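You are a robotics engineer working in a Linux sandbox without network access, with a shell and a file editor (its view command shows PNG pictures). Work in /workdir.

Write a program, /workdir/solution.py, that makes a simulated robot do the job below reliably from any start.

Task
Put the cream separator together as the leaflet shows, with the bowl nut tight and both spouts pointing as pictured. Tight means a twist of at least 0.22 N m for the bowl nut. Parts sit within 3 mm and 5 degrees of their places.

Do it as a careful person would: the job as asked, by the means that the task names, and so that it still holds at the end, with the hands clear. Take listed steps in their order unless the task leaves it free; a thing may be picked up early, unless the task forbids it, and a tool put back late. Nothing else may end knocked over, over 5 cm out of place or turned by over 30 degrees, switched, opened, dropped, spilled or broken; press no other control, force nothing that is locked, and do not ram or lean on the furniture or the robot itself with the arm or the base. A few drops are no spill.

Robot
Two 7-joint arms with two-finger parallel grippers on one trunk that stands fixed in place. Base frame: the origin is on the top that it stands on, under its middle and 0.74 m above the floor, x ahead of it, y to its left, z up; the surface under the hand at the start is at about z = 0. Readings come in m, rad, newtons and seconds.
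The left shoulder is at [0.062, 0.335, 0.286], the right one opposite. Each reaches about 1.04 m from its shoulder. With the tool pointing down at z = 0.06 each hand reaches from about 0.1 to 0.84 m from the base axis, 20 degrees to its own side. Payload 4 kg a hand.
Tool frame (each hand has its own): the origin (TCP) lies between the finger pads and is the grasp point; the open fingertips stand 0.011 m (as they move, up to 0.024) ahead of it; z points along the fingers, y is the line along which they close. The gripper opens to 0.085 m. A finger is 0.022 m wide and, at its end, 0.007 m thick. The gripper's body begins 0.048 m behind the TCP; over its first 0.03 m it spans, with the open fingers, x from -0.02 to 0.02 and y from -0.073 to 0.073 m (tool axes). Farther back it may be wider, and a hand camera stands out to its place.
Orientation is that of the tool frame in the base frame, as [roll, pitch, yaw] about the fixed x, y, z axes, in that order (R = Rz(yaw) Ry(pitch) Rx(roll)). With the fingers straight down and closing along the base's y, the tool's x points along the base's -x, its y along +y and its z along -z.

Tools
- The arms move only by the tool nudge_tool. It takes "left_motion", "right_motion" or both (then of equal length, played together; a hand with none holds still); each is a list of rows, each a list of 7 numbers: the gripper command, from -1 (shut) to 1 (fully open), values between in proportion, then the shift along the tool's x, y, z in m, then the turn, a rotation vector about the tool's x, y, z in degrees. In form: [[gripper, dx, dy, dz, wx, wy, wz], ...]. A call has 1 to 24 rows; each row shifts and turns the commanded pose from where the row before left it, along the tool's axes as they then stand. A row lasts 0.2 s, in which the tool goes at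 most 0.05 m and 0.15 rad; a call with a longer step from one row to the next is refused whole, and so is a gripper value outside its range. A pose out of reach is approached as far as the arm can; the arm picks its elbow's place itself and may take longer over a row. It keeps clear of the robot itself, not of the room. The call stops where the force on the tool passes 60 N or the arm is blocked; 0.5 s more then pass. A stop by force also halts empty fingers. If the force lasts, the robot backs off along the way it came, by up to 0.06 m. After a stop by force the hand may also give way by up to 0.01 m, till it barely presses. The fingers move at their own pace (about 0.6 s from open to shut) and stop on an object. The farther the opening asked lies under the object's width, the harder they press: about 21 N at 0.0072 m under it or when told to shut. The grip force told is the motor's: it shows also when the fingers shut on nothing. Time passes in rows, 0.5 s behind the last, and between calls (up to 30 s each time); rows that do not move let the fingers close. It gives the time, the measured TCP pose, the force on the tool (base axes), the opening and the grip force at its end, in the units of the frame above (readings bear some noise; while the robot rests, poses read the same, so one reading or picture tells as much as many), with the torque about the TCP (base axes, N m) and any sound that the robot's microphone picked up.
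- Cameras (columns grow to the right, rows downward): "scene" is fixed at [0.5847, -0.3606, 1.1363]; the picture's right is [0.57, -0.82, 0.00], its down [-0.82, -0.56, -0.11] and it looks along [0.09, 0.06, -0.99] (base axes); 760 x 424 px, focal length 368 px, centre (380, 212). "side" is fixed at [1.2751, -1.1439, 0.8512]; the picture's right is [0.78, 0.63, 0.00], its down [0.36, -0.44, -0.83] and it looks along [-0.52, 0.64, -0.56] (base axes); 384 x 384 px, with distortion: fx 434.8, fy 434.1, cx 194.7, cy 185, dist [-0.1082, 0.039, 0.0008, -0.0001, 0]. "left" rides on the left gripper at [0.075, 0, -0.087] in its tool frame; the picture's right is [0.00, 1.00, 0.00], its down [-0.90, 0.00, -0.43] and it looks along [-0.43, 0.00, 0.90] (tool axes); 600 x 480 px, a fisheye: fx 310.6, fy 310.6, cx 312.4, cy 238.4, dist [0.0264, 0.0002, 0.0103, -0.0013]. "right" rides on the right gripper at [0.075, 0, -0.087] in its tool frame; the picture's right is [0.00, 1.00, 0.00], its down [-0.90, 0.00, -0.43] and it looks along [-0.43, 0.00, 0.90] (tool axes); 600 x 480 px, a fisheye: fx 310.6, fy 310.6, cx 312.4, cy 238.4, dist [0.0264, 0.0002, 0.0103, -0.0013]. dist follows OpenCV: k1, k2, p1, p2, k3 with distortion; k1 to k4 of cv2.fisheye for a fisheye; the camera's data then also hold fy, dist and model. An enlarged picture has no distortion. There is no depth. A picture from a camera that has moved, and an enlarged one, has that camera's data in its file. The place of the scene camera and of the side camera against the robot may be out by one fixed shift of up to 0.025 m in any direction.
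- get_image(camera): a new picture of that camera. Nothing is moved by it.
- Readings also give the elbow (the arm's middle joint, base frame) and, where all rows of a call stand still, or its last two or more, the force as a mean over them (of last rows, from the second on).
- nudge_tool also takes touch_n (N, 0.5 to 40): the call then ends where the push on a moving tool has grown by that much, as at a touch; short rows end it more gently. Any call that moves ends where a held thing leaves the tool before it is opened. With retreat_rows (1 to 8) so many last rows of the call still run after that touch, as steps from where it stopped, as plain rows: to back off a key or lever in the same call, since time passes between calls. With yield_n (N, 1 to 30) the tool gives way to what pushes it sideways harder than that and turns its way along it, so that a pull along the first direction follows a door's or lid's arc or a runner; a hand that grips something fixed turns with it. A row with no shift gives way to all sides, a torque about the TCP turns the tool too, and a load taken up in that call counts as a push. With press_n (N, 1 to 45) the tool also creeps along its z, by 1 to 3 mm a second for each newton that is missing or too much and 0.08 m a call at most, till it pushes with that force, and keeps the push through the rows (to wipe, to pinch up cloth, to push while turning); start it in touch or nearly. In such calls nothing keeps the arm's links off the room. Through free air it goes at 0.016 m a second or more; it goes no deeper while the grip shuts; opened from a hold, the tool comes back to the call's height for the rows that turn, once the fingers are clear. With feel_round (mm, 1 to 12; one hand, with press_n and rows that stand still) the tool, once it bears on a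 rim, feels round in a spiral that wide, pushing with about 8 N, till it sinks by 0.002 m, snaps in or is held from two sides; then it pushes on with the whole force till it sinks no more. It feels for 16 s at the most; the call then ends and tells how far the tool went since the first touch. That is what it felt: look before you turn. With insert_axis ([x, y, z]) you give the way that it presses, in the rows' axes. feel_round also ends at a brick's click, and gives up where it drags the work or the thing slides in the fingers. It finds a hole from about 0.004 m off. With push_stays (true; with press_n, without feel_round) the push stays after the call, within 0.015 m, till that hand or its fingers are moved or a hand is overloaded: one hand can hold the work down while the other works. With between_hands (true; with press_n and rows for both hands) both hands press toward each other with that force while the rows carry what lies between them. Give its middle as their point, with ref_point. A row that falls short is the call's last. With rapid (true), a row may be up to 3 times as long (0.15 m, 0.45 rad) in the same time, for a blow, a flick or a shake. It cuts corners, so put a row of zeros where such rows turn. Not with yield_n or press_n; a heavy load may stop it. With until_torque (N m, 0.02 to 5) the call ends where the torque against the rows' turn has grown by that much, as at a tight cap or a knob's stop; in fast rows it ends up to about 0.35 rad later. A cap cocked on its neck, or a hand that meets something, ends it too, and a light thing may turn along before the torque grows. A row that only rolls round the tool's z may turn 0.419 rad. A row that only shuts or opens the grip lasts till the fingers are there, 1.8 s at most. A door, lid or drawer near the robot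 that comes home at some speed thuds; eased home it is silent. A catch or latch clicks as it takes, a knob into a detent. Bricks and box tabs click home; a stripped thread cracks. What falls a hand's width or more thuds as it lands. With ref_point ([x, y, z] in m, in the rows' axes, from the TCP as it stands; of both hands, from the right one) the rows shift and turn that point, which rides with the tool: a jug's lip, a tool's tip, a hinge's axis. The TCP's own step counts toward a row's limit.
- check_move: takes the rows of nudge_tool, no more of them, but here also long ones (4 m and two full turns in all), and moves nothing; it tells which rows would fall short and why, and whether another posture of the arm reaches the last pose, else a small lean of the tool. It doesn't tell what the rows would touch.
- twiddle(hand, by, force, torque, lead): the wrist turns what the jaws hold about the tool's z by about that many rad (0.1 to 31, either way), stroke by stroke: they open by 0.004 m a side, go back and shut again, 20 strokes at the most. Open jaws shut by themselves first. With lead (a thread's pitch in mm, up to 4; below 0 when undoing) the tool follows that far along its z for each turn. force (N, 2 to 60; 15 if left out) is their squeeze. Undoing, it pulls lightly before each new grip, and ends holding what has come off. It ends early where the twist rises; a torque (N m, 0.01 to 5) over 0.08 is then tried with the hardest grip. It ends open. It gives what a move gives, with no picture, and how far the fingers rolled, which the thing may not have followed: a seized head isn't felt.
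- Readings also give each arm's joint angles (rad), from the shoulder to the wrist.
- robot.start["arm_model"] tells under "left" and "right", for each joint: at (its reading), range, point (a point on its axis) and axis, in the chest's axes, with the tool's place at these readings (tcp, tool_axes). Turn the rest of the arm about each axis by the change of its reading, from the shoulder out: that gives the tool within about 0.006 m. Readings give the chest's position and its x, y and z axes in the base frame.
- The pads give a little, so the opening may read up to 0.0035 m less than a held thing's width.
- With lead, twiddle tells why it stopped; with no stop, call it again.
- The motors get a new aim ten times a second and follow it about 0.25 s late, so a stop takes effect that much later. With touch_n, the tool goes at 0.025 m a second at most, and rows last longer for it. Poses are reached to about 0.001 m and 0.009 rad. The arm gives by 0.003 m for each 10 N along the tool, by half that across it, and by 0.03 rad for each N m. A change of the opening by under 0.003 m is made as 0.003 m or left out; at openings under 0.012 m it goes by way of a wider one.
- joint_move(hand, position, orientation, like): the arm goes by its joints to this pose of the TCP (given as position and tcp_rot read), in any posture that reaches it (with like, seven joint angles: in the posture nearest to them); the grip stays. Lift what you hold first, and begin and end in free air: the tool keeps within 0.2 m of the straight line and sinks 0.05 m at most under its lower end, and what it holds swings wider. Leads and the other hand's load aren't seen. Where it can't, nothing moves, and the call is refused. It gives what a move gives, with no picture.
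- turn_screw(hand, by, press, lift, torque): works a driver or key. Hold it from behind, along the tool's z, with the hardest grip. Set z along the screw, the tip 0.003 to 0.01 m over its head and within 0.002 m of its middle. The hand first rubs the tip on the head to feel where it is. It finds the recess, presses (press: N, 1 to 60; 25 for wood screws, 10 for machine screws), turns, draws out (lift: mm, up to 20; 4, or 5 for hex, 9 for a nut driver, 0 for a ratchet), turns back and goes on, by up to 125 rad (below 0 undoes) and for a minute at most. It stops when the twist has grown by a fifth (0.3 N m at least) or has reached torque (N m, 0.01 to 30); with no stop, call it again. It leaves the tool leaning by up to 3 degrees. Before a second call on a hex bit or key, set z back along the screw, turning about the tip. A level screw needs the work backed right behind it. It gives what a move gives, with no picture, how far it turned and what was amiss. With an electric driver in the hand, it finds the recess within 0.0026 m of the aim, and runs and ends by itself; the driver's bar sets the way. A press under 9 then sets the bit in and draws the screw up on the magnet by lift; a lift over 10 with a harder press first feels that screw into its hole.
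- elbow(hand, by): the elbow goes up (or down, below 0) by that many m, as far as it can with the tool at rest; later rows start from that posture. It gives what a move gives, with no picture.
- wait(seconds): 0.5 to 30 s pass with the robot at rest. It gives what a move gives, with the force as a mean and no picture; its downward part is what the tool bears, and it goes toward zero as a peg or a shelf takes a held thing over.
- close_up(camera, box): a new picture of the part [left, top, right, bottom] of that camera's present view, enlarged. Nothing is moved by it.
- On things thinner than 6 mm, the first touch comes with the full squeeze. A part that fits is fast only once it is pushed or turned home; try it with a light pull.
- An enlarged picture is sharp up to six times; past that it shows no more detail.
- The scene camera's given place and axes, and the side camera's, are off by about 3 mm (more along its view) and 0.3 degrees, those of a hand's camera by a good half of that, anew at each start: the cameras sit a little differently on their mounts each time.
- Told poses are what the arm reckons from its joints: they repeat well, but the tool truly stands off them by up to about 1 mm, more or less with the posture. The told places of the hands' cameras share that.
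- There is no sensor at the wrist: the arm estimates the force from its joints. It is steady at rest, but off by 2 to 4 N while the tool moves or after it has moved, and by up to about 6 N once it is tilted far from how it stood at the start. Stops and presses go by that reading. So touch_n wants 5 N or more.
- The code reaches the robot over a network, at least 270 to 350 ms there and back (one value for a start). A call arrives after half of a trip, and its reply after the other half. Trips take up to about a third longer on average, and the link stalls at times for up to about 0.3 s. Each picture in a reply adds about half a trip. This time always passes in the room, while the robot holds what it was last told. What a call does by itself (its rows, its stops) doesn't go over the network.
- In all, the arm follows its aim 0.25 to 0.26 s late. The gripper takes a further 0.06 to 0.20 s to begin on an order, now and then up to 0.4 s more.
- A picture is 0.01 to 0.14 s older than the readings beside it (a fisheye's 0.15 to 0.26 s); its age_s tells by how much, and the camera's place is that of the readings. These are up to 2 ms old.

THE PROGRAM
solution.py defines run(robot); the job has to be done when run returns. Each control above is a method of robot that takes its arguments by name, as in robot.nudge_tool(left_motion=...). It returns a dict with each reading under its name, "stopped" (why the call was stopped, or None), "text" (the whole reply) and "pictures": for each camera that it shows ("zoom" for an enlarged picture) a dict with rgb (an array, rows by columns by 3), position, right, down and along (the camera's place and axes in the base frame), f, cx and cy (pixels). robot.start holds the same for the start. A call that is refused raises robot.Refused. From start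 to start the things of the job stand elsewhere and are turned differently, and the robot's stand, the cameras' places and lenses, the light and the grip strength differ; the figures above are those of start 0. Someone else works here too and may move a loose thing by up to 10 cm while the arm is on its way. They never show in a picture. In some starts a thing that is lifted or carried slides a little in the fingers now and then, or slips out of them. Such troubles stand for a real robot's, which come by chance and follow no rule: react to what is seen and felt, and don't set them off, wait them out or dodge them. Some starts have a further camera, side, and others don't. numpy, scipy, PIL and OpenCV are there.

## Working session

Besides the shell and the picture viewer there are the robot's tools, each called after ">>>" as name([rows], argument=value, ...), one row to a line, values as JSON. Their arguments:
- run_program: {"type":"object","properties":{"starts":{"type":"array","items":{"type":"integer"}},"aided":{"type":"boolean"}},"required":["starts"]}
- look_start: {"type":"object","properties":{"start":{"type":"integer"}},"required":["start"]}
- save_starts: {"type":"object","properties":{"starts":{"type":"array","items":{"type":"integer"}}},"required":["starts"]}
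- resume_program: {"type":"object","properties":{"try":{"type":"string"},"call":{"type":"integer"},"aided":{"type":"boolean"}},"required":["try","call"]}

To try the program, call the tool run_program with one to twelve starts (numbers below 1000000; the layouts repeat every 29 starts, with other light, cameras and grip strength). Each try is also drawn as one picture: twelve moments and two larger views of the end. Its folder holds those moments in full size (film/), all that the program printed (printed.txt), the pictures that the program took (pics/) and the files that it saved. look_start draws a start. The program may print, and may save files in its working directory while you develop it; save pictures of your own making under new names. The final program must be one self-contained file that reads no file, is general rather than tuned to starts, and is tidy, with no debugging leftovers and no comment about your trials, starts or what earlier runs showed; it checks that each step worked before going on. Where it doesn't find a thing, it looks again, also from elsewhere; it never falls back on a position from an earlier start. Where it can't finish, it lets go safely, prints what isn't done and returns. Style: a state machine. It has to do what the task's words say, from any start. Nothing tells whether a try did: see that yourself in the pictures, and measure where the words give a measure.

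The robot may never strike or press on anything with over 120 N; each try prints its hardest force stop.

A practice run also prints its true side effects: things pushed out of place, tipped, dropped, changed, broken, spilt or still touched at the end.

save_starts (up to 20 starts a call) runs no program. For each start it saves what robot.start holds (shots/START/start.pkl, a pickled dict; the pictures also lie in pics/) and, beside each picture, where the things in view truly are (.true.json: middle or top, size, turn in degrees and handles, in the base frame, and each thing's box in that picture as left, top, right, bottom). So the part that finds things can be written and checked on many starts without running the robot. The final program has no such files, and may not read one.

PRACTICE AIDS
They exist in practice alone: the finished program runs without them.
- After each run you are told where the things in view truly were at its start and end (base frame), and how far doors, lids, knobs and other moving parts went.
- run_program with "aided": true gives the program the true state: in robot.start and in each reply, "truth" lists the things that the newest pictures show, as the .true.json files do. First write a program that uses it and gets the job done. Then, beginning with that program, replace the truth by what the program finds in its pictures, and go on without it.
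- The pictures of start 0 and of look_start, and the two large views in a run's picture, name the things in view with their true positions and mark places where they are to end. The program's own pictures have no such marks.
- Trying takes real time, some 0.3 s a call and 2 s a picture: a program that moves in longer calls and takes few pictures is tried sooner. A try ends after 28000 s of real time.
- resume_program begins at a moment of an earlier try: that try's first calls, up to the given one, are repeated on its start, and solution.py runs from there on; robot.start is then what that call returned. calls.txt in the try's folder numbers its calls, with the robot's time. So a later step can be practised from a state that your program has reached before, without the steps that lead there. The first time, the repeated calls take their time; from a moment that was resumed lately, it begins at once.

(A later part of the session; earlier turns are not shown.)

```bash
cd /workdir && ls && wc -l src/*.py && cat ev.sh && ls runs | tail -20
```

```text
build.py
dev.py
e1.py
e2.py
e3.py
e4.py
ed.py
endv.py
ev.sh
geo1.py
geo2.py
geo3.py
geo4.py
lg.sh
lib0.py
mock.py
mont.py
mounts.pkl
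mountsL.pkl
pics
runs
shots
show.py
solution.py
src
src_027
src_028
src_030
src_031
src_032
src_old
st.py
start0
t1.py
t10.py
t11.py
t12.py
t13.py
t14.py
t15.py
t16.py
t17.py
t18.py
t19.py
t2.py
t20.py
t21.py
t22.py
t23.py
t24.py
t25.py
t26.py
t27.py
t28.py
t29.py
t3.py
t30.py
t31.py
t32.py
t33.py
t34.py
t4.py
t5.py
t6.py
t7.py
t8.py
t9.py
tune.py
v
vis0.py
x
xy1.pkl
  451 src/a_vision.py
  127 src/b_parts.py
  180 src/c_hand.py
  136 src/d_table.py
  738 src/e_job.py
 1632 total
#!/bin/bash
# events of a batch: ev.sh 028 [starts]
b=$1; shift; for d in $( [ $# -gt 0 ] && for s in "$@"; do echo runs/${b}_start$s; done || ls -d runs/${b}_start*); do echo "== $d $(tail -1 $d/printed.txt | cut -c1-50)"; grep -E "experiment|press \{|INTERR|STOP nudge|STOP joint|STOP elbow|REFUSED|TEXT|-> SEARCH|search\(|approach.*-> LOCATE|pick.*-> LOCATE|verify.*-> (LOCATE|SEARCH|NUDGE)|insert.*-> (CARRY|SET)|align.*-> SET|locate.*-> LOCATE|GIVE_UP" $d/log.txt | cut -c1-${W:-150}; done
031_start47
031_start48
031_start49
031_start50
031_start51
031_start52
032_start0
032_start1
032_start2
032_start3
032_start4
032_start5
032_start6
032_start7
033_start0
034_start2
035_start2
036_start1
036_start4
036_start5
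```

```bash
cd /workdir && cat src/e_job.py
```

```text
# ----------------------------------------------------------- state machine

PARKS = {"right": (np.array([0.48, -0.50, 0.36]), attitude(135)), "left": (np.array([0.40, 0.40, 0.36]), attitude(135))}
POSTURES = {"right": [0.53, 0.33, 1.13, 1.45, -0.3, 1.55, -2.56], "left": [0.36, 0.66, -0.38, 0.99, 0.23, 1.53, 2.46]}
LOOKOUTS = [("right", -0.62), ("right", -0.41), ("right", -0.19), ("left", 0.0), ("left", 0.21)]
MEETING = np.array([0.42, 0.0, 0.28])   # where a part passes from hand to hand
YAWS = range(15, 276, 15)
LEANING_YAWS = range(240, 271, 15)      # these keep a leaning hand's wrist bent
DIP = 0.1           # slope at which the gasket goes on, its far side first
PLAY = 0.6 * MM     # how far a part may be set off the middle of the one below
NUT_TORQUE = 0.35
THREAD_PITCH = 2.0
PATIENCE = 9        # how often a state may be entered for one part


class State(Enum):
    PREPARE = auto()
    SURVEY = auto()
    CALIBRATE = auto()
    CHOOSE = auto()
    SEARCH = auto()
    LOCATE = auto()
    APPROACH = auto()
    LOOSEN = auto()
    PICK = auto()
    SET_DOWN = auto()
    HAND_OVER = auto()
    TAKE_BACK = auto()
    CARRY = auto()
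    ALIGN = auto()
    INSERT = auto()
    TIGHTEN = auto()
    RELEASE = auto()
    VERIFY = auto()
    NUDGE = auto()
    RECOVER = auto()
    GIVE_UP = auto()
    FINISH = auto()
    END = auto()


@dataclass
class Grasp:
    """How a hand takes a part, and its yaw when it puts the part down."""
    hand: Hand
    yaw: float
    final_yaw: float
    side: int = 0           # which stretch of a wall
    aligned: bool = False   # the fingers point along the part's axis, not straight down


class Assembly:
    """The job. Each state is a method of its name that gives the next state."""

    def __init__(self, robot):
        self.robot = robot
        self.right, self.left = Hand(robot, "right"), Hand(robot, "left")
        self.hand = self.right
        self.loose, self.built = [], []
        self.spots = []         # flat places on which parts have stood
        self.pegs = []
        self.index = 0          # the step at hand
        self.part = self.grasp = None
        self.held = None        # the part's pose in the tool's frame
        self.key = None         # the bearing of its tube from the hand's yaw
        self.failed = None      # the state that was interrupted
        self.tries = Counter()
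        self.bad_grasps = []

    def run(self, state=State.PREPARE):
        while state is not State.END:
            self.tries[state] += 1
            if self.tries[State.GIVE_UP] > 3:
                break
            if self.tries[state] > PATIENCE:
                self.tries[State.GIVE_UP] += 1
                state = State.GIVE_UP
            try:
                state = getattr(self, state.name.lower())()
            except (Interrupted, self.robot.Refused):
                self.failed, state = self.failed if state is State.RECOVER else state, State.RECOVER
        missing = [step.name for step in STEPS[self.index:]]
        print("Not done: " + ", ".join(missing) if missing else "The separator is assembled.")

    # -- what is where

    @property
    def step(self):
        step, part = STEPS[self.index], self.part
        if step.shape is GASKET and part in self.loose:
            return LOOSENING if abs(part.pose.foot[2] - LEVELS[2]) < 2 * MM and part.pose.tilt < 5 else step
        return step

    @property
    def stand(self):
        return self.built[0]

    @property
    def guide(self):
        return next(part for part in self.built if part.shape is self.step.guide)

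    @property
    def post(self):
        """The bowl's post, which hides some of each part that is put over it."""
        return [(part.shape, part.pose) for part in self.built if part.shape is BOTTOM]

    @property
    def wanted(self):
        """How many parts of each shape should still lie about."""
        return Counter([STAND] * (not self.built) + [step.shape for step in STEPS[self.index:]])

    def obstacles(self, but=None):
        """Points all over the things on the table, but for one part and the peg under it."""
        pegs = [peg for peg in self.pegs if not but or apart(peg.mean(0), but.pose.foot) > 0.015]
        return np.vstack([np.zeros(3), *pegs, *(part.points() for part in self.built + self.loose if part is not but)])

    def on_axis(self, height):
        """The place over the guide at a height (mm) above the table, a little toward the stand's middle."""
        guide, middle = self.guide.pose.foot, self.stand.pose.foot
        return at_height(guide + (middle - guide) * PLAY / max(apart(guide, middle), PLAY), height * MM)

    def hover(self):
        """The place of the held part's foot just above all that is built."""
        seat = self.on_axis(0)
        return at_height(seat, headroom(self.obstacles(), seat, self.part.extent + 0.02) + self.margin())

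    def margin(self):
        """How far the held part's foot is kept above things, which allows for it to slide in the fingers."""
        return 0.012 + max(self.held_pose().along(self.part.shape.height)[2] - self.hand.lowest, 0.002)

    def held_pose(self):
        return Pose(self.hand.place + self.hand.axes @ self.held.foot, self.hand.axes @ self.held.axis)

    def pinch(self, pose):
        """The point at which the pads hold the part, when that is at a pose."""
        across = self.hand.axes[:, 1]
        outward = self.grasp.side * unit(across - pose.axis * (across @ pose.axis))
        return pose.along((self.step.tips + 3.5) * MM) + self.step.wall * MM * outward

    def is_held_wrong(self):
        """Whether the part lies crosswise or upside down in the fingers."""
        return self.part.shape in FALLS and self.held.axis[2] > -0.5

    def is_on_stand(self, part):
        return apart(part.pose.foot, self.stand.pose.foot) < 0.02

    def shortfall(self):
        """How far the held part is above the end of its way."""
        return self.held_pose().foot[2] - (self.step.seat + self.step.short) * MM

    def is_seated(self, pose):
        step = self.step
        rise = pose.foot[2] - step.seat * MM
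        lowest = -1.9 * MM if step.shape is DISC and self.tries[State.RECOVER] else -7 * MM
        return (pose.support > 0.45 and apart(pose.foot, self.guide.pose.foot) < 3 * MM and rise > lowest
                and rise + step.shape.radius * np.sin(np.radians(pose.tilt)) < 4.5 * MM)

    def tube_error(self, turned):
        return wrap(self.stand.turn + self.step.tube - turned)

    # -- moving about

    def use(self, hand):
        if hand is not self.hand:
            self.fly(*PARKS[self.hand.side])
            self.hand = hand

    def fly(self, place, axes):
        """Takes the working hand to a pose, over everything on the way."""
        hand, points = self.hand, self.obstacles()
        pace = 0.025 if self.held else 0.04
        way, levels = hand.way([(place, axes)], pace), []
        for point, frame in way:
            levels.append(headroom(points, point, 0.075 if frame[2, 2] < -0.9 else 0.16) + 0.044)
            if self.held:
                foot = point + frame @ self.held.foot
                lift = headroom(points, foot, self.part.extent + 0.02) + self.margin() - foot[2]
                levels[-1] = max(levels[-1], point[2] + lift)
        levels = np.minimum(np.maximum.accumulate(levels), np.maximum.accumulate(levels[::-1])[::-1])
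        stops = [(at_height(point, max(point[2], level)), frame) for (point, frame), level in zip(way, levels)]
        hand.travel(*stops[int(levels[0] < hand.place[2]):], (place, axes), pace=pace)

    def rise(self):
        """Takes the working hand straight up, out of what is around it."""
        hand = self.hand
        level = max(headroom(self.obstacles(), hand.place, 0.055) + 0.04, hand.place[2] + 0.02)
        hand.follow(hand.way([(at_height(hand.place, min(level, 0.42)), hand.axes)], 0.012))

    def let_go(self):
        self.held = None
        self.hand.grip((self.step.width + 11) * MM)
        self.rise()
        self.hand.opening = FULLY_OPEN

    def grasp_pose(self, pose, grasp):
        """The pose of the TCP for taking the present step's part, which is at a pose."""
        step, frame, axes = self.step, swing(UP, pose.axis), attitude(grasp.yaw)
        if pose.fallen:
            tips = pose.along(FALLS[step.shape].right * MM) - 6 * MM * UP
        else:
            tips = pose.along(step.tips * MM) + grasp.side * step.wall * MM * frame @ axes[:, 1]
        if step.lean:
            axes = attitude(grasp.yaw, step.lean - np.clip(np.degrees(pose.axis @ heading(grasp.yaw)), -12, 12))
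        elif grasp.aligned:
            axes = frame @ axes
        corner = np.array([np.sign(step.lean) * PAD_WIDTH / 2, 0, fingertips(step.width * MM)])
        return tips - axes @ corner, axes

    def pose_for(self, foot):
        """The pose of the TCP that puts the held part upright, with its foot at a place."""
        axes = attitude(self.grasp.final_yaw, self.step.lean)
        axis = unit(UP - DIP * self.grasp.side * axes[:, 1]) if self.step.lean else UP
        axes = swing(axes @ self.held.axis, axis) @ axes
        return foot - axes @ self.held.foot, axes

    def grasps(self, hand):
        """The ways in which a hand might take the part, with its wrist within range."""
        step, pose = self.step, self.part.pose
        if pose.fallen and pose.tilt < 135:
            yaws = bearing(pose.axis) + np.array([0, 180, 360])
        else:
            yaws = LEANING_YAWS if step.shape is GASKET else YAWS
        aslant = pose.tilt > 4 and not pose.fallen
        for yaw, side, aligned in product(yaws, (1, -1) if step.wall else (0,), {aslant, False}):
            final = 250 if step.lean else yaw
            if step.tube is not None and hand is self.right:
                final = wrap(yaw + self.tube_error(self.part.turn) - 145) + 145
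            if YAWS[0] <= min(yaw, final) and max(yaw, final) <= YAWS[-1] and (hand is self.right or not pose.fallen):
                yield Grasp(hand, yaw, final, side, aligned)

    def plan(self, hand):
        """The hand's grasp of the part with the most room, among those that it can bring where the part has to go."""
        pose, others, options = self.part.pose, self.obstacles(self.part), []
        fetched = self.free_spot() - pose.foot + 0.13 * UP if hand is self.left else np.zeros(3)
        for grasp in self.grasps(hand):
            place, axes = self.grasp_pose(pose, grasp)
            if hand.reaches(place + 0.08 * UP, axes) and hand.reaches(place + fetched, axes):
                yaw, final, slope = grasp.yaw, grasp.final_yaw, pose.axis @ attitude(grasp.yaw)[:, 1]
                merit = (min(clearance(others, place, axes, (self.step.width + 16) * MM), 0.012)
                         - 0.1 * (grasp.side * slope if grasp.side else abs(slope))
                         + 0.005 * grasp.aligned
                         - 0.006 * sum(abs(yaw - bad.yaw) < 25 for bad in self.bad_grasps)
                         - 0.003 * sum(bad.aligned == grasp.aligned for bad in self.bad_grasps)
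                         - 1e-4 * max(abs(yaw - 145), abs(final - 145), 95)
                         - 2e-5 * (abs(final - 180) + abs(final - yaw)))
                options.append((merit, grasp))
        return max(options, key=lambda option: option[0], default=(0, None))[1]

    def free_spot(self):
        """A flat place within the right hand's reach, with the most room for the part."""
        part, others = self.part, self.obstacles(self.part)

        def room(spot):
            own = part.points() - part.pose.foot + spot.pose.foot
            return min(np.hypot(*(others - point)[:, :2].T).min() for point in own)

        spots = [spot for spot in self.spots if spot.shape.radius >= min(part.shape.radius, 0.05)
                 and self.right.reaches(spot.pose.along(0.12), DOWN)]
        return max(spots, key=room, default=part).pose.foot

    def pass_to(self, taker, place, axes, width):
        """The other hand comes in along its fingers and takes the held part, and the working hand draws back."""
        giver, pose = self.hand, self.held_pose()
        taker.opening = width + 16 * MM
        taker.travel((place - 0.11 * axes[:, 2], axes))
        taker.travel((place - 0.04 * axes[:, 2], axes), pace=0.02)
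        taker.close_in(place, axes)
        if not taker.shut_on(width):
            raise Interrupted("the other hand missed the part")
        self.hand, self.held, taker.hold = taker, taker.relative(pose), taker.width
        giver.draw_back(MEETING)

    # -- looking

    def picture_of(self, part, margin):
        size = np.hypot(part.shape.radius, part.shape.height / (2 if part.pose.fallen else 3))
        return self.hand.view(part.middle, 1.1 * size + margin)

    def measure_tube(self, part, spread=180):
        """Measures the bearing of a spout's tube; tells whether it showed."""
        return measure_turn(self.picture_of(part, part.extent - part.shape.radius), part, spread=spread)

    def look_at(self, part, yaw, distance=0.14, margin=8 * MM):
        """Goes above a part and takes a picture of it."""
        axes = attitude(yaw)
        place = self.hand.stance(part.top, axes, max(distance, 2.0 * part.extent))
        place[2] = max(place[2], headroom(self.obstacles(), place, 0.075) + 0.044)
        self.fly(place, axes)
        return self.picture_of(part, margin)

    def scan(self, lookout, yaw, dropped=None):
        """What may be seen of the wanted parts on a stretch of the table, and of a shape that may have been dropped."""
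        (side, y), seen = lookout, []
        self.use(self.right if side == "right" else self.left)
        self.fly(self.hand.stance(np.array([0.55, y, 0]), attitude(yaw), 0.42, 5), attitude(yaw))
        for centre in np.array([(0.45, y, 0.02), (0.65, y, 0.02)]):
            view = self.hand.view(centre, 0.17)
            seen += sightings(view, self.wanted) + dropped_sightings(view, dropped, centre)
        return seen

    def look_round(self, lost, yaw):
        """What may be seen of a part, standing or fallen, round about the place where it was last."""
        centre, axes = at_height(lost.pose.foot, 0.02), attitude(yaw)
        self.use(self.right if self.right.reaches(self.right.stance(centre, axes, 0.34, 5), axes) else self.left)
        self.fly(self.hand.stance(centre, axes, 0.34, 5), axes)
        view = self.hand.view(centre, 0.16)
        return sightings(view, {lost.shape: self.wanted[lost.shape]}) + dropped_sightings(view, lost.shape, centre)

    def measure(self, part):
        """Measures a loose part anew from where the hand is; tells whether it was there."""
        shape, view = part.shape, self.picture_of(part, 12 * MM)
        pose = view.fit(shape, [part.pose], reach=12 * MM, depth=15 * MM, lean=3.0, behind=self.post)
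        if shape is GASKET or pose.support < 0.7:
            tipped = view.fit_tipped(shape, Pose(part.pose.foot), part.pose.foot, 12 * MM, 14 * MM, 40, self.post)
< truncated lines 317-442 >
... + self.loose)
        if near and round_ % 3:
            self.loose += near
            return State.CHOOSE
        seen = [(0.5, part) for part in self.loose + near]
        for number, lookout in enumerate(sorted(LOOKOUTS, key=lambda lookout: abs(lookout[1] - lost.pose.foot[1]))):
            seen += self.scan(lookout, 90 if round_ % 2 else 180, lost.shape if self.tries[State.PICK] else None)
            self.loose = sort_out(seen, self.wanted, self.built)
            if number + 1 >= round_ and sum(part.shape is lost.shape for part in self.loose) == self.wanted[lost.shape]:
                return State.CHOOSE
        if self.tries[State.CARRY] and not self.tries[State.VERIFY]:
            return State.VERIFY
        return State.CHOOSE if round_ < 5 else State.GIVE_UP

    def locate(self):
        """Goes above the part, measures it and decides how to take it."""
        step, part = self.step, self.part
        self.grasp = self.plan(self.right) or self.plan(self.left)
        if not self.grasp:
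            return State.SEARCH
        self.use(self.grasp.hand)
        hand, axes = self.hand, attitude(self.grasp.yaw)
        hand.opening = FULLY_OPEN
        height = 0.045 + 0.6 * step.wall * MM + 0.015 * min(self.tries[State.SEARCH], 2)
        over = part.middle + 0.01 * UP if part.pose.fallen else part.top
        self.fly(over + height * UP + self.grasp.side * step.wall * MM * axes[:, 1], axes)
        if not self.measure(part):
            return State.SEARCH
        self.grasp = self.plan(hand)
        return State.APPROACH if self.grasp else State.LOCATE

    def approach(self):
        """Lowers the open fingers round the part, and checks that it is between them."""
        step, part, hand = self.step, self.part, self.hand
        place, axes = self.grasp_pose(part.pose, self.grasp)
        hand.opening = min((step.width + 14) * MM, FULLY_OPEN)
        above = place + UP * (part.shape.height - step.tips * MM + 0.012)
        if hand.is_at(above, axes, 0.08, 17):
            hand.travel((at_height(above, max(above[2], hand.place[2] - 0.01)), axes), (above, axes))
        else:
            self.fly(above, axes)
        hand.settle(above, axes, 2 * MM)
        hand.close_in(place, axes)
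        if self.tries[State.APPROACH] % 3:
            view = self.picture_of(part, 5 * MM)
            pose = view.fit(part.shape, [part.pose], reach=6 * MM, depth=0, slack=2 * MM, lean=3.0)
            if pose.support < 0.35 or apart(pose.foot, part.pose.foot) > 3.5 * MM:
                self.rise()
                return State.LOCATE
        return State.LOOSEN if step is LOOSENING else State.PICK

    def loosen(self):
        """The gasket is too soft to carry by its outside, and its peg fills it. It is
        raised and set down off the peg's middle, which lays a stretch of its wall free."""
        part, hand = self.part, self.hand
        aside = hand.axes[:, 1]
        tipping, pivot = turn(np.cross(UP, aside), 9), part.pose.foot + 22 * MM * aside
        hand.grip(57.5 * MM)
        raised, axes = pivot + tipping @ (hand.place - pivot) - 0.3 * MM * UP, tipping @ hand.axes
        for place in (raised, raised + 5.7 * MM * aside - 2 * MM * UP):
            hand.follow(hand.way([(place, axes)], 3 * MM))
        hand.grip(FULLY_OPEN)
        part.pose = Pose(part.pose.foot + 6 * MM * aside - 0.5 * MM * UP, tipping @ UP)
        return State.LOCATE

    def pick(self):
        """Shuts the fingers, checks their opening and lifts the part."""
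        step, part, hand = self.step, self.part, self.hand
        if not hand.shut_on(step.width * MM):
            self.let_go()
            self.bad_grasps.append(self.grasp)
            return State.LOCATE
        self.held, hand.hold = hand.relative(part.pose), hand.width
        self.held.foot[1] -= (self.pinch(part.pose) - hand.place) @ hand.axes[:, 1]
        self.key = part.turn - hand.yaw
        self.loose.remove(part)
        if part.shape is NUT and self.is_on_stand(part) and self.shortfall() < 2 * MM:
            return State.TIGHTEN
        hand.travel((hand.place + 0.03 * UP, hand.axes), pace=0.008)
        return State.CARRY

    def set_down(self):
        """Sets the held part down where it came from, or else on a flat place near the right hand."""
        hand, part = self.hand, self.part
        foot = self.free_spot() if hand is self.left or part.pose.tilt > 12 else part.pose.foot
        self.grasp.final_yaw = self.grasp.yaw
        place, axes = (foot + 0.02 * UP, attitude(180)) if self.is_held_wrong() else self.pose_for(foot)
        self.fly(place + 0.04 * UP, axes)
        hand.feel(place - 5 * MM * UP, 2.5 * MM)
        part.pose = self.held_pose() if self.is_held_wrong() else Pose(foot)
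        self.loose.append(part)
        self.let_go()
        return State.CHOOSE

    def hand_over(self):
        """The part has fallen over. The left hand takes it from the side, with its wrist ready to roll it upright."""
        fall, axes = FALLS[self.part.shape], attitude(180)
        self.fly(MEETING + 0.015 * UP, axes)
        pose = self.measure_held()
        if pose.support < 0.35:
            return State.SET_DOWN
        self.held = self.right.relative(pose)
        axes = turn([0, 1, 0], np.degrees(np.arctan2(pose.axis[0], pose.axis[2]))) @ sideways(pose.axis[0] > 0)
        place = pose.along(fall.left * MM) - (fingertips(fall.width * MM) - 9 * MM) * axes[:, 2]
        self.pass_to(self.left, place, axes, fall.width * MM)
        return State.TAKE_BACK

    def take_back(self):
        """The left hand rolls the part upright, and the right hand takes it from above."""
        self.left.travel((at_height(self.left.place, MEETING[2]), sideways(self.held.axis[0] > 0)))
        self.grasp = Grasp(self.right, 180, 180)
        self.pass_to(self.right, *self.grasp_pose(self.held_pose(), self.grasp), self.step.width * MM)
        self.left.travel(PARKS["left"])
        return State.CARRY

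    def carry(self):
        """Takes the part above the stand and measures where it has to go."""
        step, hand = self.step, self.hand
        if self.is_held_wrong():
            return State.HAND_OVER if hand is self.right else State.TAKE_BACK
        if hand is self.left:
            return State.SET_DOWN
        if step.tube is not None:
            self.grasp.final_yaw += self.tube_error(self.key + self.grasp.final_yaw)
        place, axes = self.pose_for(self.hover())
        if step.wall and not step.lean:
            place = at_height(hand.stance(self.guide.top, axes, 0.2, 6), place[2] + 0.01)
        self.fly(place, axes)
        if not self.measure_guide() and self.follow_stand():
            return State.CARRY
        return State.ALIGN

    def align(self):
        """Measures how the part sits in the fingers, and sets it upright above its place."""
        step, hand = self.step, self.hand
        if step.wall and not step.lean:
            place, axes = self.pose_for(self.hover())
            hand.travel((at_height(place, hand.place[2]), axes), pace=0.02)
        seen = Part(step.shape, self.measure_held(), self.key + hand.yaw)
        if seen.pose.support < 0.35:
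            return State.SET_DOWN
        self.held = hand.relative(seen.pose)
        if step.tube is not None and self.measure_tube(seen, spread=6):
            self.key = seen.turn - hand.yaw
            self.grasp.final_yaw += self.tube_error(self.key + self.grasp.final_yaw)
        place, axes = self.pose_for(self.hover())
        if Pose(place, -axes[:, 2]).tilt > abs(step.lean) + (7 if step.shape is NUT else 20):
            return State.SET_DOWN
        hand.travel((place, axes), pace=0.02)
        return State.INSERT

    def insert(self):
        """Lowers the part by touch. If it stops short, it is eased in, or else lifted and measured again."""
        step, hand = self.step, self.hand
        gate, axes = self.pose_for(self.on_axis(step.gate + 4))
        end = self.pose_for(self.on_axis(step.seat + step.short))[0]
        if step.shape is GASKET:
            self.hook_on(gate, end, axes)
        elif not hand.feel(gate):
            hand.settle(gate, axes, 0.6 * MM)
            hand.feel(end - 0.02 * UP, 2 * MM)
        if self.shortfall() > 4 * MM and not step.wall:
            self.ease_in(end - 7 * MM * UP)
        if self.shortfall() > 4 * MM:
            hand.travel((at_height(hand.place, self.pose_for(self.hover())[0][2]), hand.axes), pace=0.012)
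            return State.CARRY if self.tries[State.INSERT] % 3 else State.SET_DOWN
        return State.TIGHTEN if step.shape is NUT else State.RELEASE

    def hook_on(self, gate, end, axes):
        """Lowers the gasket's far side behind the bowl's spigot, and draws it up against that."""
        hand, near = self.hand, self.grasp.side * unit(at_height(axes[:, 1], 0))
        if not hand.feel(gate - 1.5 * MM * near):
            hand.settle(gate - 1.5 * MM * near, axes, 0.6 * MM)
            hand.feel(end - 1.5 * MM * near, 2 * MM)
            hand.settle(at_height(end + 0.7 * MM * near, hand.place[2]), axes, 0.6 * MM)

    def ease_in(self, end):
        """Feels round for the opening. The bowl bottom is turned until its square socket drops onto the spindle."""
        hand = self.hand
        for roll in (2.2, 2.2, 0, -2.2, -2.2) if self.step.shape is BOTTOM else (0,):
            if self.shortfall() > 4 * MM:
                if roll:
                    hand.play([hand.row(rotation=(0, 0, roll))] * 24, press_n=6, until_torque=0.15)
                else:
                    hand.play([hand.row()] * 3, press_n=10, feel_round=3)
                hand.feel(at_height(hand.place, end[2]), 2 * MM)

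    def tighten(self):
        """Screws the nut down until its twist has risen to the torque."""
        hand = self.hand
        hand.hold = None
        for _ in range(6):
            stop = hand.read(self.robot.twiddle(hand=hand.side, by=31, lead=THREAD_PITCH, torque=NUT_TORQUE))
            if "torque asked for" in stop:
                return State.RELEASE
        self.let_go()
        return State.GIVE_UP

    def release(self):
        self.part.pose = Pose(self.on_axis(self.step.seat))
        self.loose.append(self.part)
        self.let_go()
        return State.VERIFY

    def verify(self):
        """Checks that the part sits in its place. One that sits askew is taken off again."""
        step, part = self.step, self.part
        self.use(self.right)
        seat, found = Pose(self.on_axis(step.seat)), []
        if part not in self.loose:
            self.loose.append(part)
        first = float(np.clip(self.hand.yaw, 60, 240))
        for yaw in (first, first + (80 if first < 160 else -80)):
            part.pose = seat
            view = self.look_at(part, yaw)
            pose = view.fit(part.shape, [seat], reach=8 * MM, depth=12 * MM, lean=5.0, behind=self.post)
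            pose.support = credit(view, part.shape, pose)
            if pose.support < 0.6 or not self.is_seated(pose):
                higher, span = self.on_axis((step.seat + step.gate) / 2), (step.gate - step.seat + 10) * MM
                askew = view.fit_tipped(part.shape, Pose(higher), higher, 12 * MM, span / 2, behind=self.post)
                askew.support = credit(view, part.shape, askew)
                pose = askew if askew.support > pose.support + 0.1 else pose
            part.pose = pose
            pointing = step.tube is None or (self.measure_tube(part) and abs(self.tube_error(part.turn)) < 3)
            if self.is_seated(pose) and pointing:
                part.pose = Pose(at_height(pose.foot, step.seat * MM))
                self.loose.remove(part)
                self.built.append(part)
                self.index += 1
                self.tries.clear()
                self.bad_grasps.clear()
                return State.CHOOSE
            found.append(pose)
        part.pose = max(found, key=lambda pose: pose.support)
        disc_below = step.shape is DISC and part.pose.foot[2] < (step.seat - 1.9) * MM
        if part.pose.support < 0.45 or disc_below:
            return State.SEARCH
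        return State.NUDGE if step.shape is GASKET else State.LOCATE

    def nudge(self):
        """A gasket hangs askew on the bowl's spigot. The shut fingers push its low side toward the middle."""
        hand, pose, seat = self.hand, self.part.pose, self.on_axis(self.step.seat + 1)
        low, others, options = bearing(pose.foot - seat + 0.02 * pose.axis), self.obstacles(self.part), []
        for aside in range(-60, 61, 15):
            outward, axes = heading(low + aside), attitude(wrap(low + aside - 145, 180) + 145)
            end = seat + (GASKET.radius - 1 * MM + PAD_WIDTH / 2) * outward + fingertips(0) * UP
            start = end + (apart(pose.foot, seat) + 4 * MM) * outward - 1.5 * MM * UP
            options.append((min(clearance(others, start, axes, 0), 2 * MM) - 1e-5 * abs(aside), start, end, axes))
        _, start, end, axes = max(options, key=lambda option: option[0])
        hand.opening = 0.0
        self.fly(start + 0.025 * UP, axes)
        if not hand.feel(start):
            hand.settle(start, axes, 0.6 * MM)
        if hand.is_at(start, axes, 2.5 * MM, 3):
            hand.feel(end, 1 * MM)
            hand.travel((hand.place + 3 * MM * unit(start - end) + 0.012 * UP, axes), pace=0.006)
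        self.rise()
        hand.opening = FULLY_OPEN
        return State.VERIFY

    def recover(self):
        """After a move that ended early: draws back and tries again, or looks for a part that has slipped out."""
        hand = self.hand
        if self.failed in (State.HAND_OVER, State.TAKE_BACK):
            (self.left if hand is self.right else self.right).draw_back(MEETING)
            if hand is self.right:
                self.left.travel(PARKS["left"])
        if self.held and not hand.hold:
            self.bad_grasps += [self.grasp] * (self.failed is State.PICK)
            self.part.pose = self.held_pose()
            self.let_go()
            return State.VERIFY if self.is_on_stand(self.part) else State.SEARCH
        self.rise()
        if self.held:
            return self.failed if self.failed in (State.SET_DOWN, State.GIVE_UP) else State.CARRY
        hand.opening = FULLY_OPEN
        if self.tries[State.RECOVER] % 3 == 0:
            self.unwind(hand)
        if self.failed in (State.LOCATE, State.APPROACH, State.LOOSEN, State.PICK, State.SET_DOWN):
            self.bad_grasps.append(self.grasp)
            return State.VERIFY if self.is_on_stand(self.part) else State.CHOOSE
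        return State.VERIFY if self.failed in (State.RELEASE, State.NUDGE) else self.failed

    def give_up(self):
        """Puts down what is in the hand."""
        if self.held:
            self.set_down()
        return State.FINISH

    def finish(self):
        """Takes the hand clear of the work."""
        self.fly(*PARKS[self.hand.side])
        return State.END


def run(robot):
    Assembly(robot).run()
```

```bash
cd /workdir && sed -n 315,445p src/e_job.py
```

```text
        if shape is GASKET or pose.support < 0.7:
            tipped = view.fit_tipped(shape, Pose(part.pose.foot), part.pose.foot, 12 * MM, 14 * MM, 40, self.post)
            pose = max(pose, tipped, key=lambda pose: pose.support)
        if shape in FALLS and pose.support < 0.7:
            fallen = view.fit(shape, fallen_poses(shape, part.middle), 12 * MM, 10 * MM, slack=0.01, lean=10.0)
            pose = max(pose, fallen, key=lambda pose: credit(view, shape, pose))
        level, flat = LEVELS[np.abs(LEVELS - pose.foot[2]).argmin()], pose
        if abs(level - pose.foot[2]) < 3 * MM and pose.tilt < 3:
            flat = view.fit(shape, [Pose(at_height(pose.foot, level))], 2 * MM, 0, slack=0.3 * MM, lean=0.3)
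            flat = Pose(at_height(flat.foot, level), support=flat.support)
        if max(credit(view, shape, pose), credit(view, shape, flat)) < 0.45:
            return False
        pose = flat if flat.support > pose.support - 0.15 else pose
        part.pose = pose
        if shape in SPOUTS:
            self.measure_tube(part)
        return True

    def measure_held(self):
        """The pose of the part in the fingers, in which it may have drooped, slid or tipped."""
        shape, told = self.part.shape, self.held_pose()
        seen, pinch = Part(shape, told), self.pinch(told)
        view = self.picture_of(seen, 6 * MM)
        if self.step.lean:
            return view.fit_tipped(shape, told, pinch, 5 * MM, 0, pinch=pinch)
        pose = view.fit(shape, [told], reach=6 * MM, slack=2 * MM, lean=3.0)
        if pose.support > 0.62:
            return pose
        view = self.picture_of(seen, 20 * MM)
        slides = [Pose(told.along(-slide), told.axis) for slide in np.arange(0, self.margin(), 8 * MM)]
        shifted = max(view.fit(shape, slides, reach=8 * MM, lean=5.0),
                      view.fit_tipped(shape, told, pinch, 15 * MM, 15 * MM), key=lambda pose: pose.support)
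        return shifted if shifted.support > pose.support + 0.12 else pose

    def measure_guide(self):
        """Measures the part that the held one is centred on; tells whether it showed."""
        guide = self.guide
        behind = [(part.shape, part.pose) for part in self.built if part is not guide]
        behind.append((self.part.shape, self.held_pose()))
        view = self.hand.view(guide.top, guide.shape.radius + 0.012)
        pose = view.fit(guide.shape, [guide.pose], reach=1.5 * MM, depth=0, slack=1.5 * MM, lean=0.5, behind=behind)
        if pose.support > 0.5:
            guide.pose = pose
        return pose.support > 0.3

    def follow_stand(self):
        """Looks for the stand round about its last place; tells whether it has been moved."""
        guide = self.guide
        self.hand.travel((at_height(self.hand.place, max(self.hand.place[2], guide.top[2] + 0.16)), self.hand.axes))
        view = self.hand.view(guide.top, 0.16)
        pose = view.fit(guide.shape, [guide.pose], reach=0.11, depth=0.02, slack=1.5 * MM, lean=0.5)
        moved = pose.support > 0.5 and apart(pose.foot, guide.pose.foot) > 2 * MM
        if moved:
            shift = at_height(pose.foot - guide.pose.foot, 0)
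            for part in self.built:
                part.pose = replace(part.pose, foot=part.pose.foot + shift)
        return moved

    # -- states

    def prepare(self):
        """Raises both hands and brings the arms into the postures that the work needs."""
        for hand in (self.right, self.left):
            hand.lift()
            if abs(hand.joints[6] - POSTURES[hand.side][6]) > 2 or self.tries[State.PREPARE] > 1:
                self.unwind(hand)
        self.left.travel(PARKS["left"])
        return State.SURVEY

    def unwind(self, hand):
        """Brings an arm back into its working posture."""
        hand.lift()
        hand.read(self.robot.joint_move(hand=hand.side, position=at_height(PARKS[hand.side][0], 0.40).tolist(),
                                        orientation=[np.pi, 0, np.pi], like=POSTURES[hand.side]))

    def survey(self):
        """Finds the stand and the parts."""
        yaw = 90 if self.tries[State.SURVEY] % 2 else 180
        found = sort_out([sighting for lookout in LOOKOUTS for sighting in self.scan(lookout, yaw)], self.wanted, [])
        if not any(part.shape is STAND for part in found):
            return State.SURVEY
        self.built = [part for part in found if part.shape is STAND]
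        self.loose = [part for part in found if part.shape is not STAND]
        self.spots = [Part(part.shape, Pose(at_height(part.pose.foot, LEVELS[1]))) for part in self.loose
                      if not part.is_pegged]
        self.pegs = [peg_under(part) for part in self.loose if part.is_pegged]
        return State.CALIBRATE

    def calibrate(self):
        """Looks at the stand from four sides, which tells how the camera sits on the right hand."""
        self.use(self.right)
        stand, seen = self.stand, []
        for yaw, distance in ((20, 0.18), (110, 0.18), (190, 0.29), (270, 0.18)):
            view = self.look_at(stand, yaw, distance)
            pose = view.fit(STAND, [stand.pose], reach=0.01, lean=0.3)
            if pose.support > 0.4:
                seen.append((view, pose.along(STAND.height)))
        if len(seen) < 3:
            self.built = []
            return State.SURVEY
        self.right.mount += solve_mount(seen, STAND.height)
        for yaw in (270, 225, 180):
            view = self.look_at(stand, yaw, 0.2, margin=0.05)
            pose = view.fit(STAND, [stand.pose], reach=0.01, lean=0.3)
            if pose.support > 0.4:
                stand.pose = pose
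                if measure_turn(view, stand):
                    return State.CHOOSE
        return State.CALIBRATE

    def choose(self):
        """Chooses the part for the step at hand."""
        if self.index == len(STEPS):
            return State.FINISH
        if self.hand.joints[5] < 0:
            self.unwind(self.hand)
        shape = STEPS[self.index].shape
        parts = [part for part in self.loose if part.shape is shape]
        self.part = min(parts, key=lambda part: apart(part.pose.foot, self.stand.pose.foot),
                        default=Part(shape, Pose(self.stand.pose.foot)))
        return State.LOCATE if parts else State.SEARCH

    def search(self):
        """Looks for a part that isn't where it was: first near there, then all over the table, then from elsewhere."""
        lost, round_ = self.part, self.tries[State.SEARCH]
        self.loose = [part for part in self.loose if part is not lost]
        yaw = 135 if round_ % 2 else 200
        near = sort_out(self.look_round(lost, yaw), Counter([lost.shape]), self.built + self.loose)
        if near and round_ % 3:
            self.loose += near
            return State.CHOOSE
```

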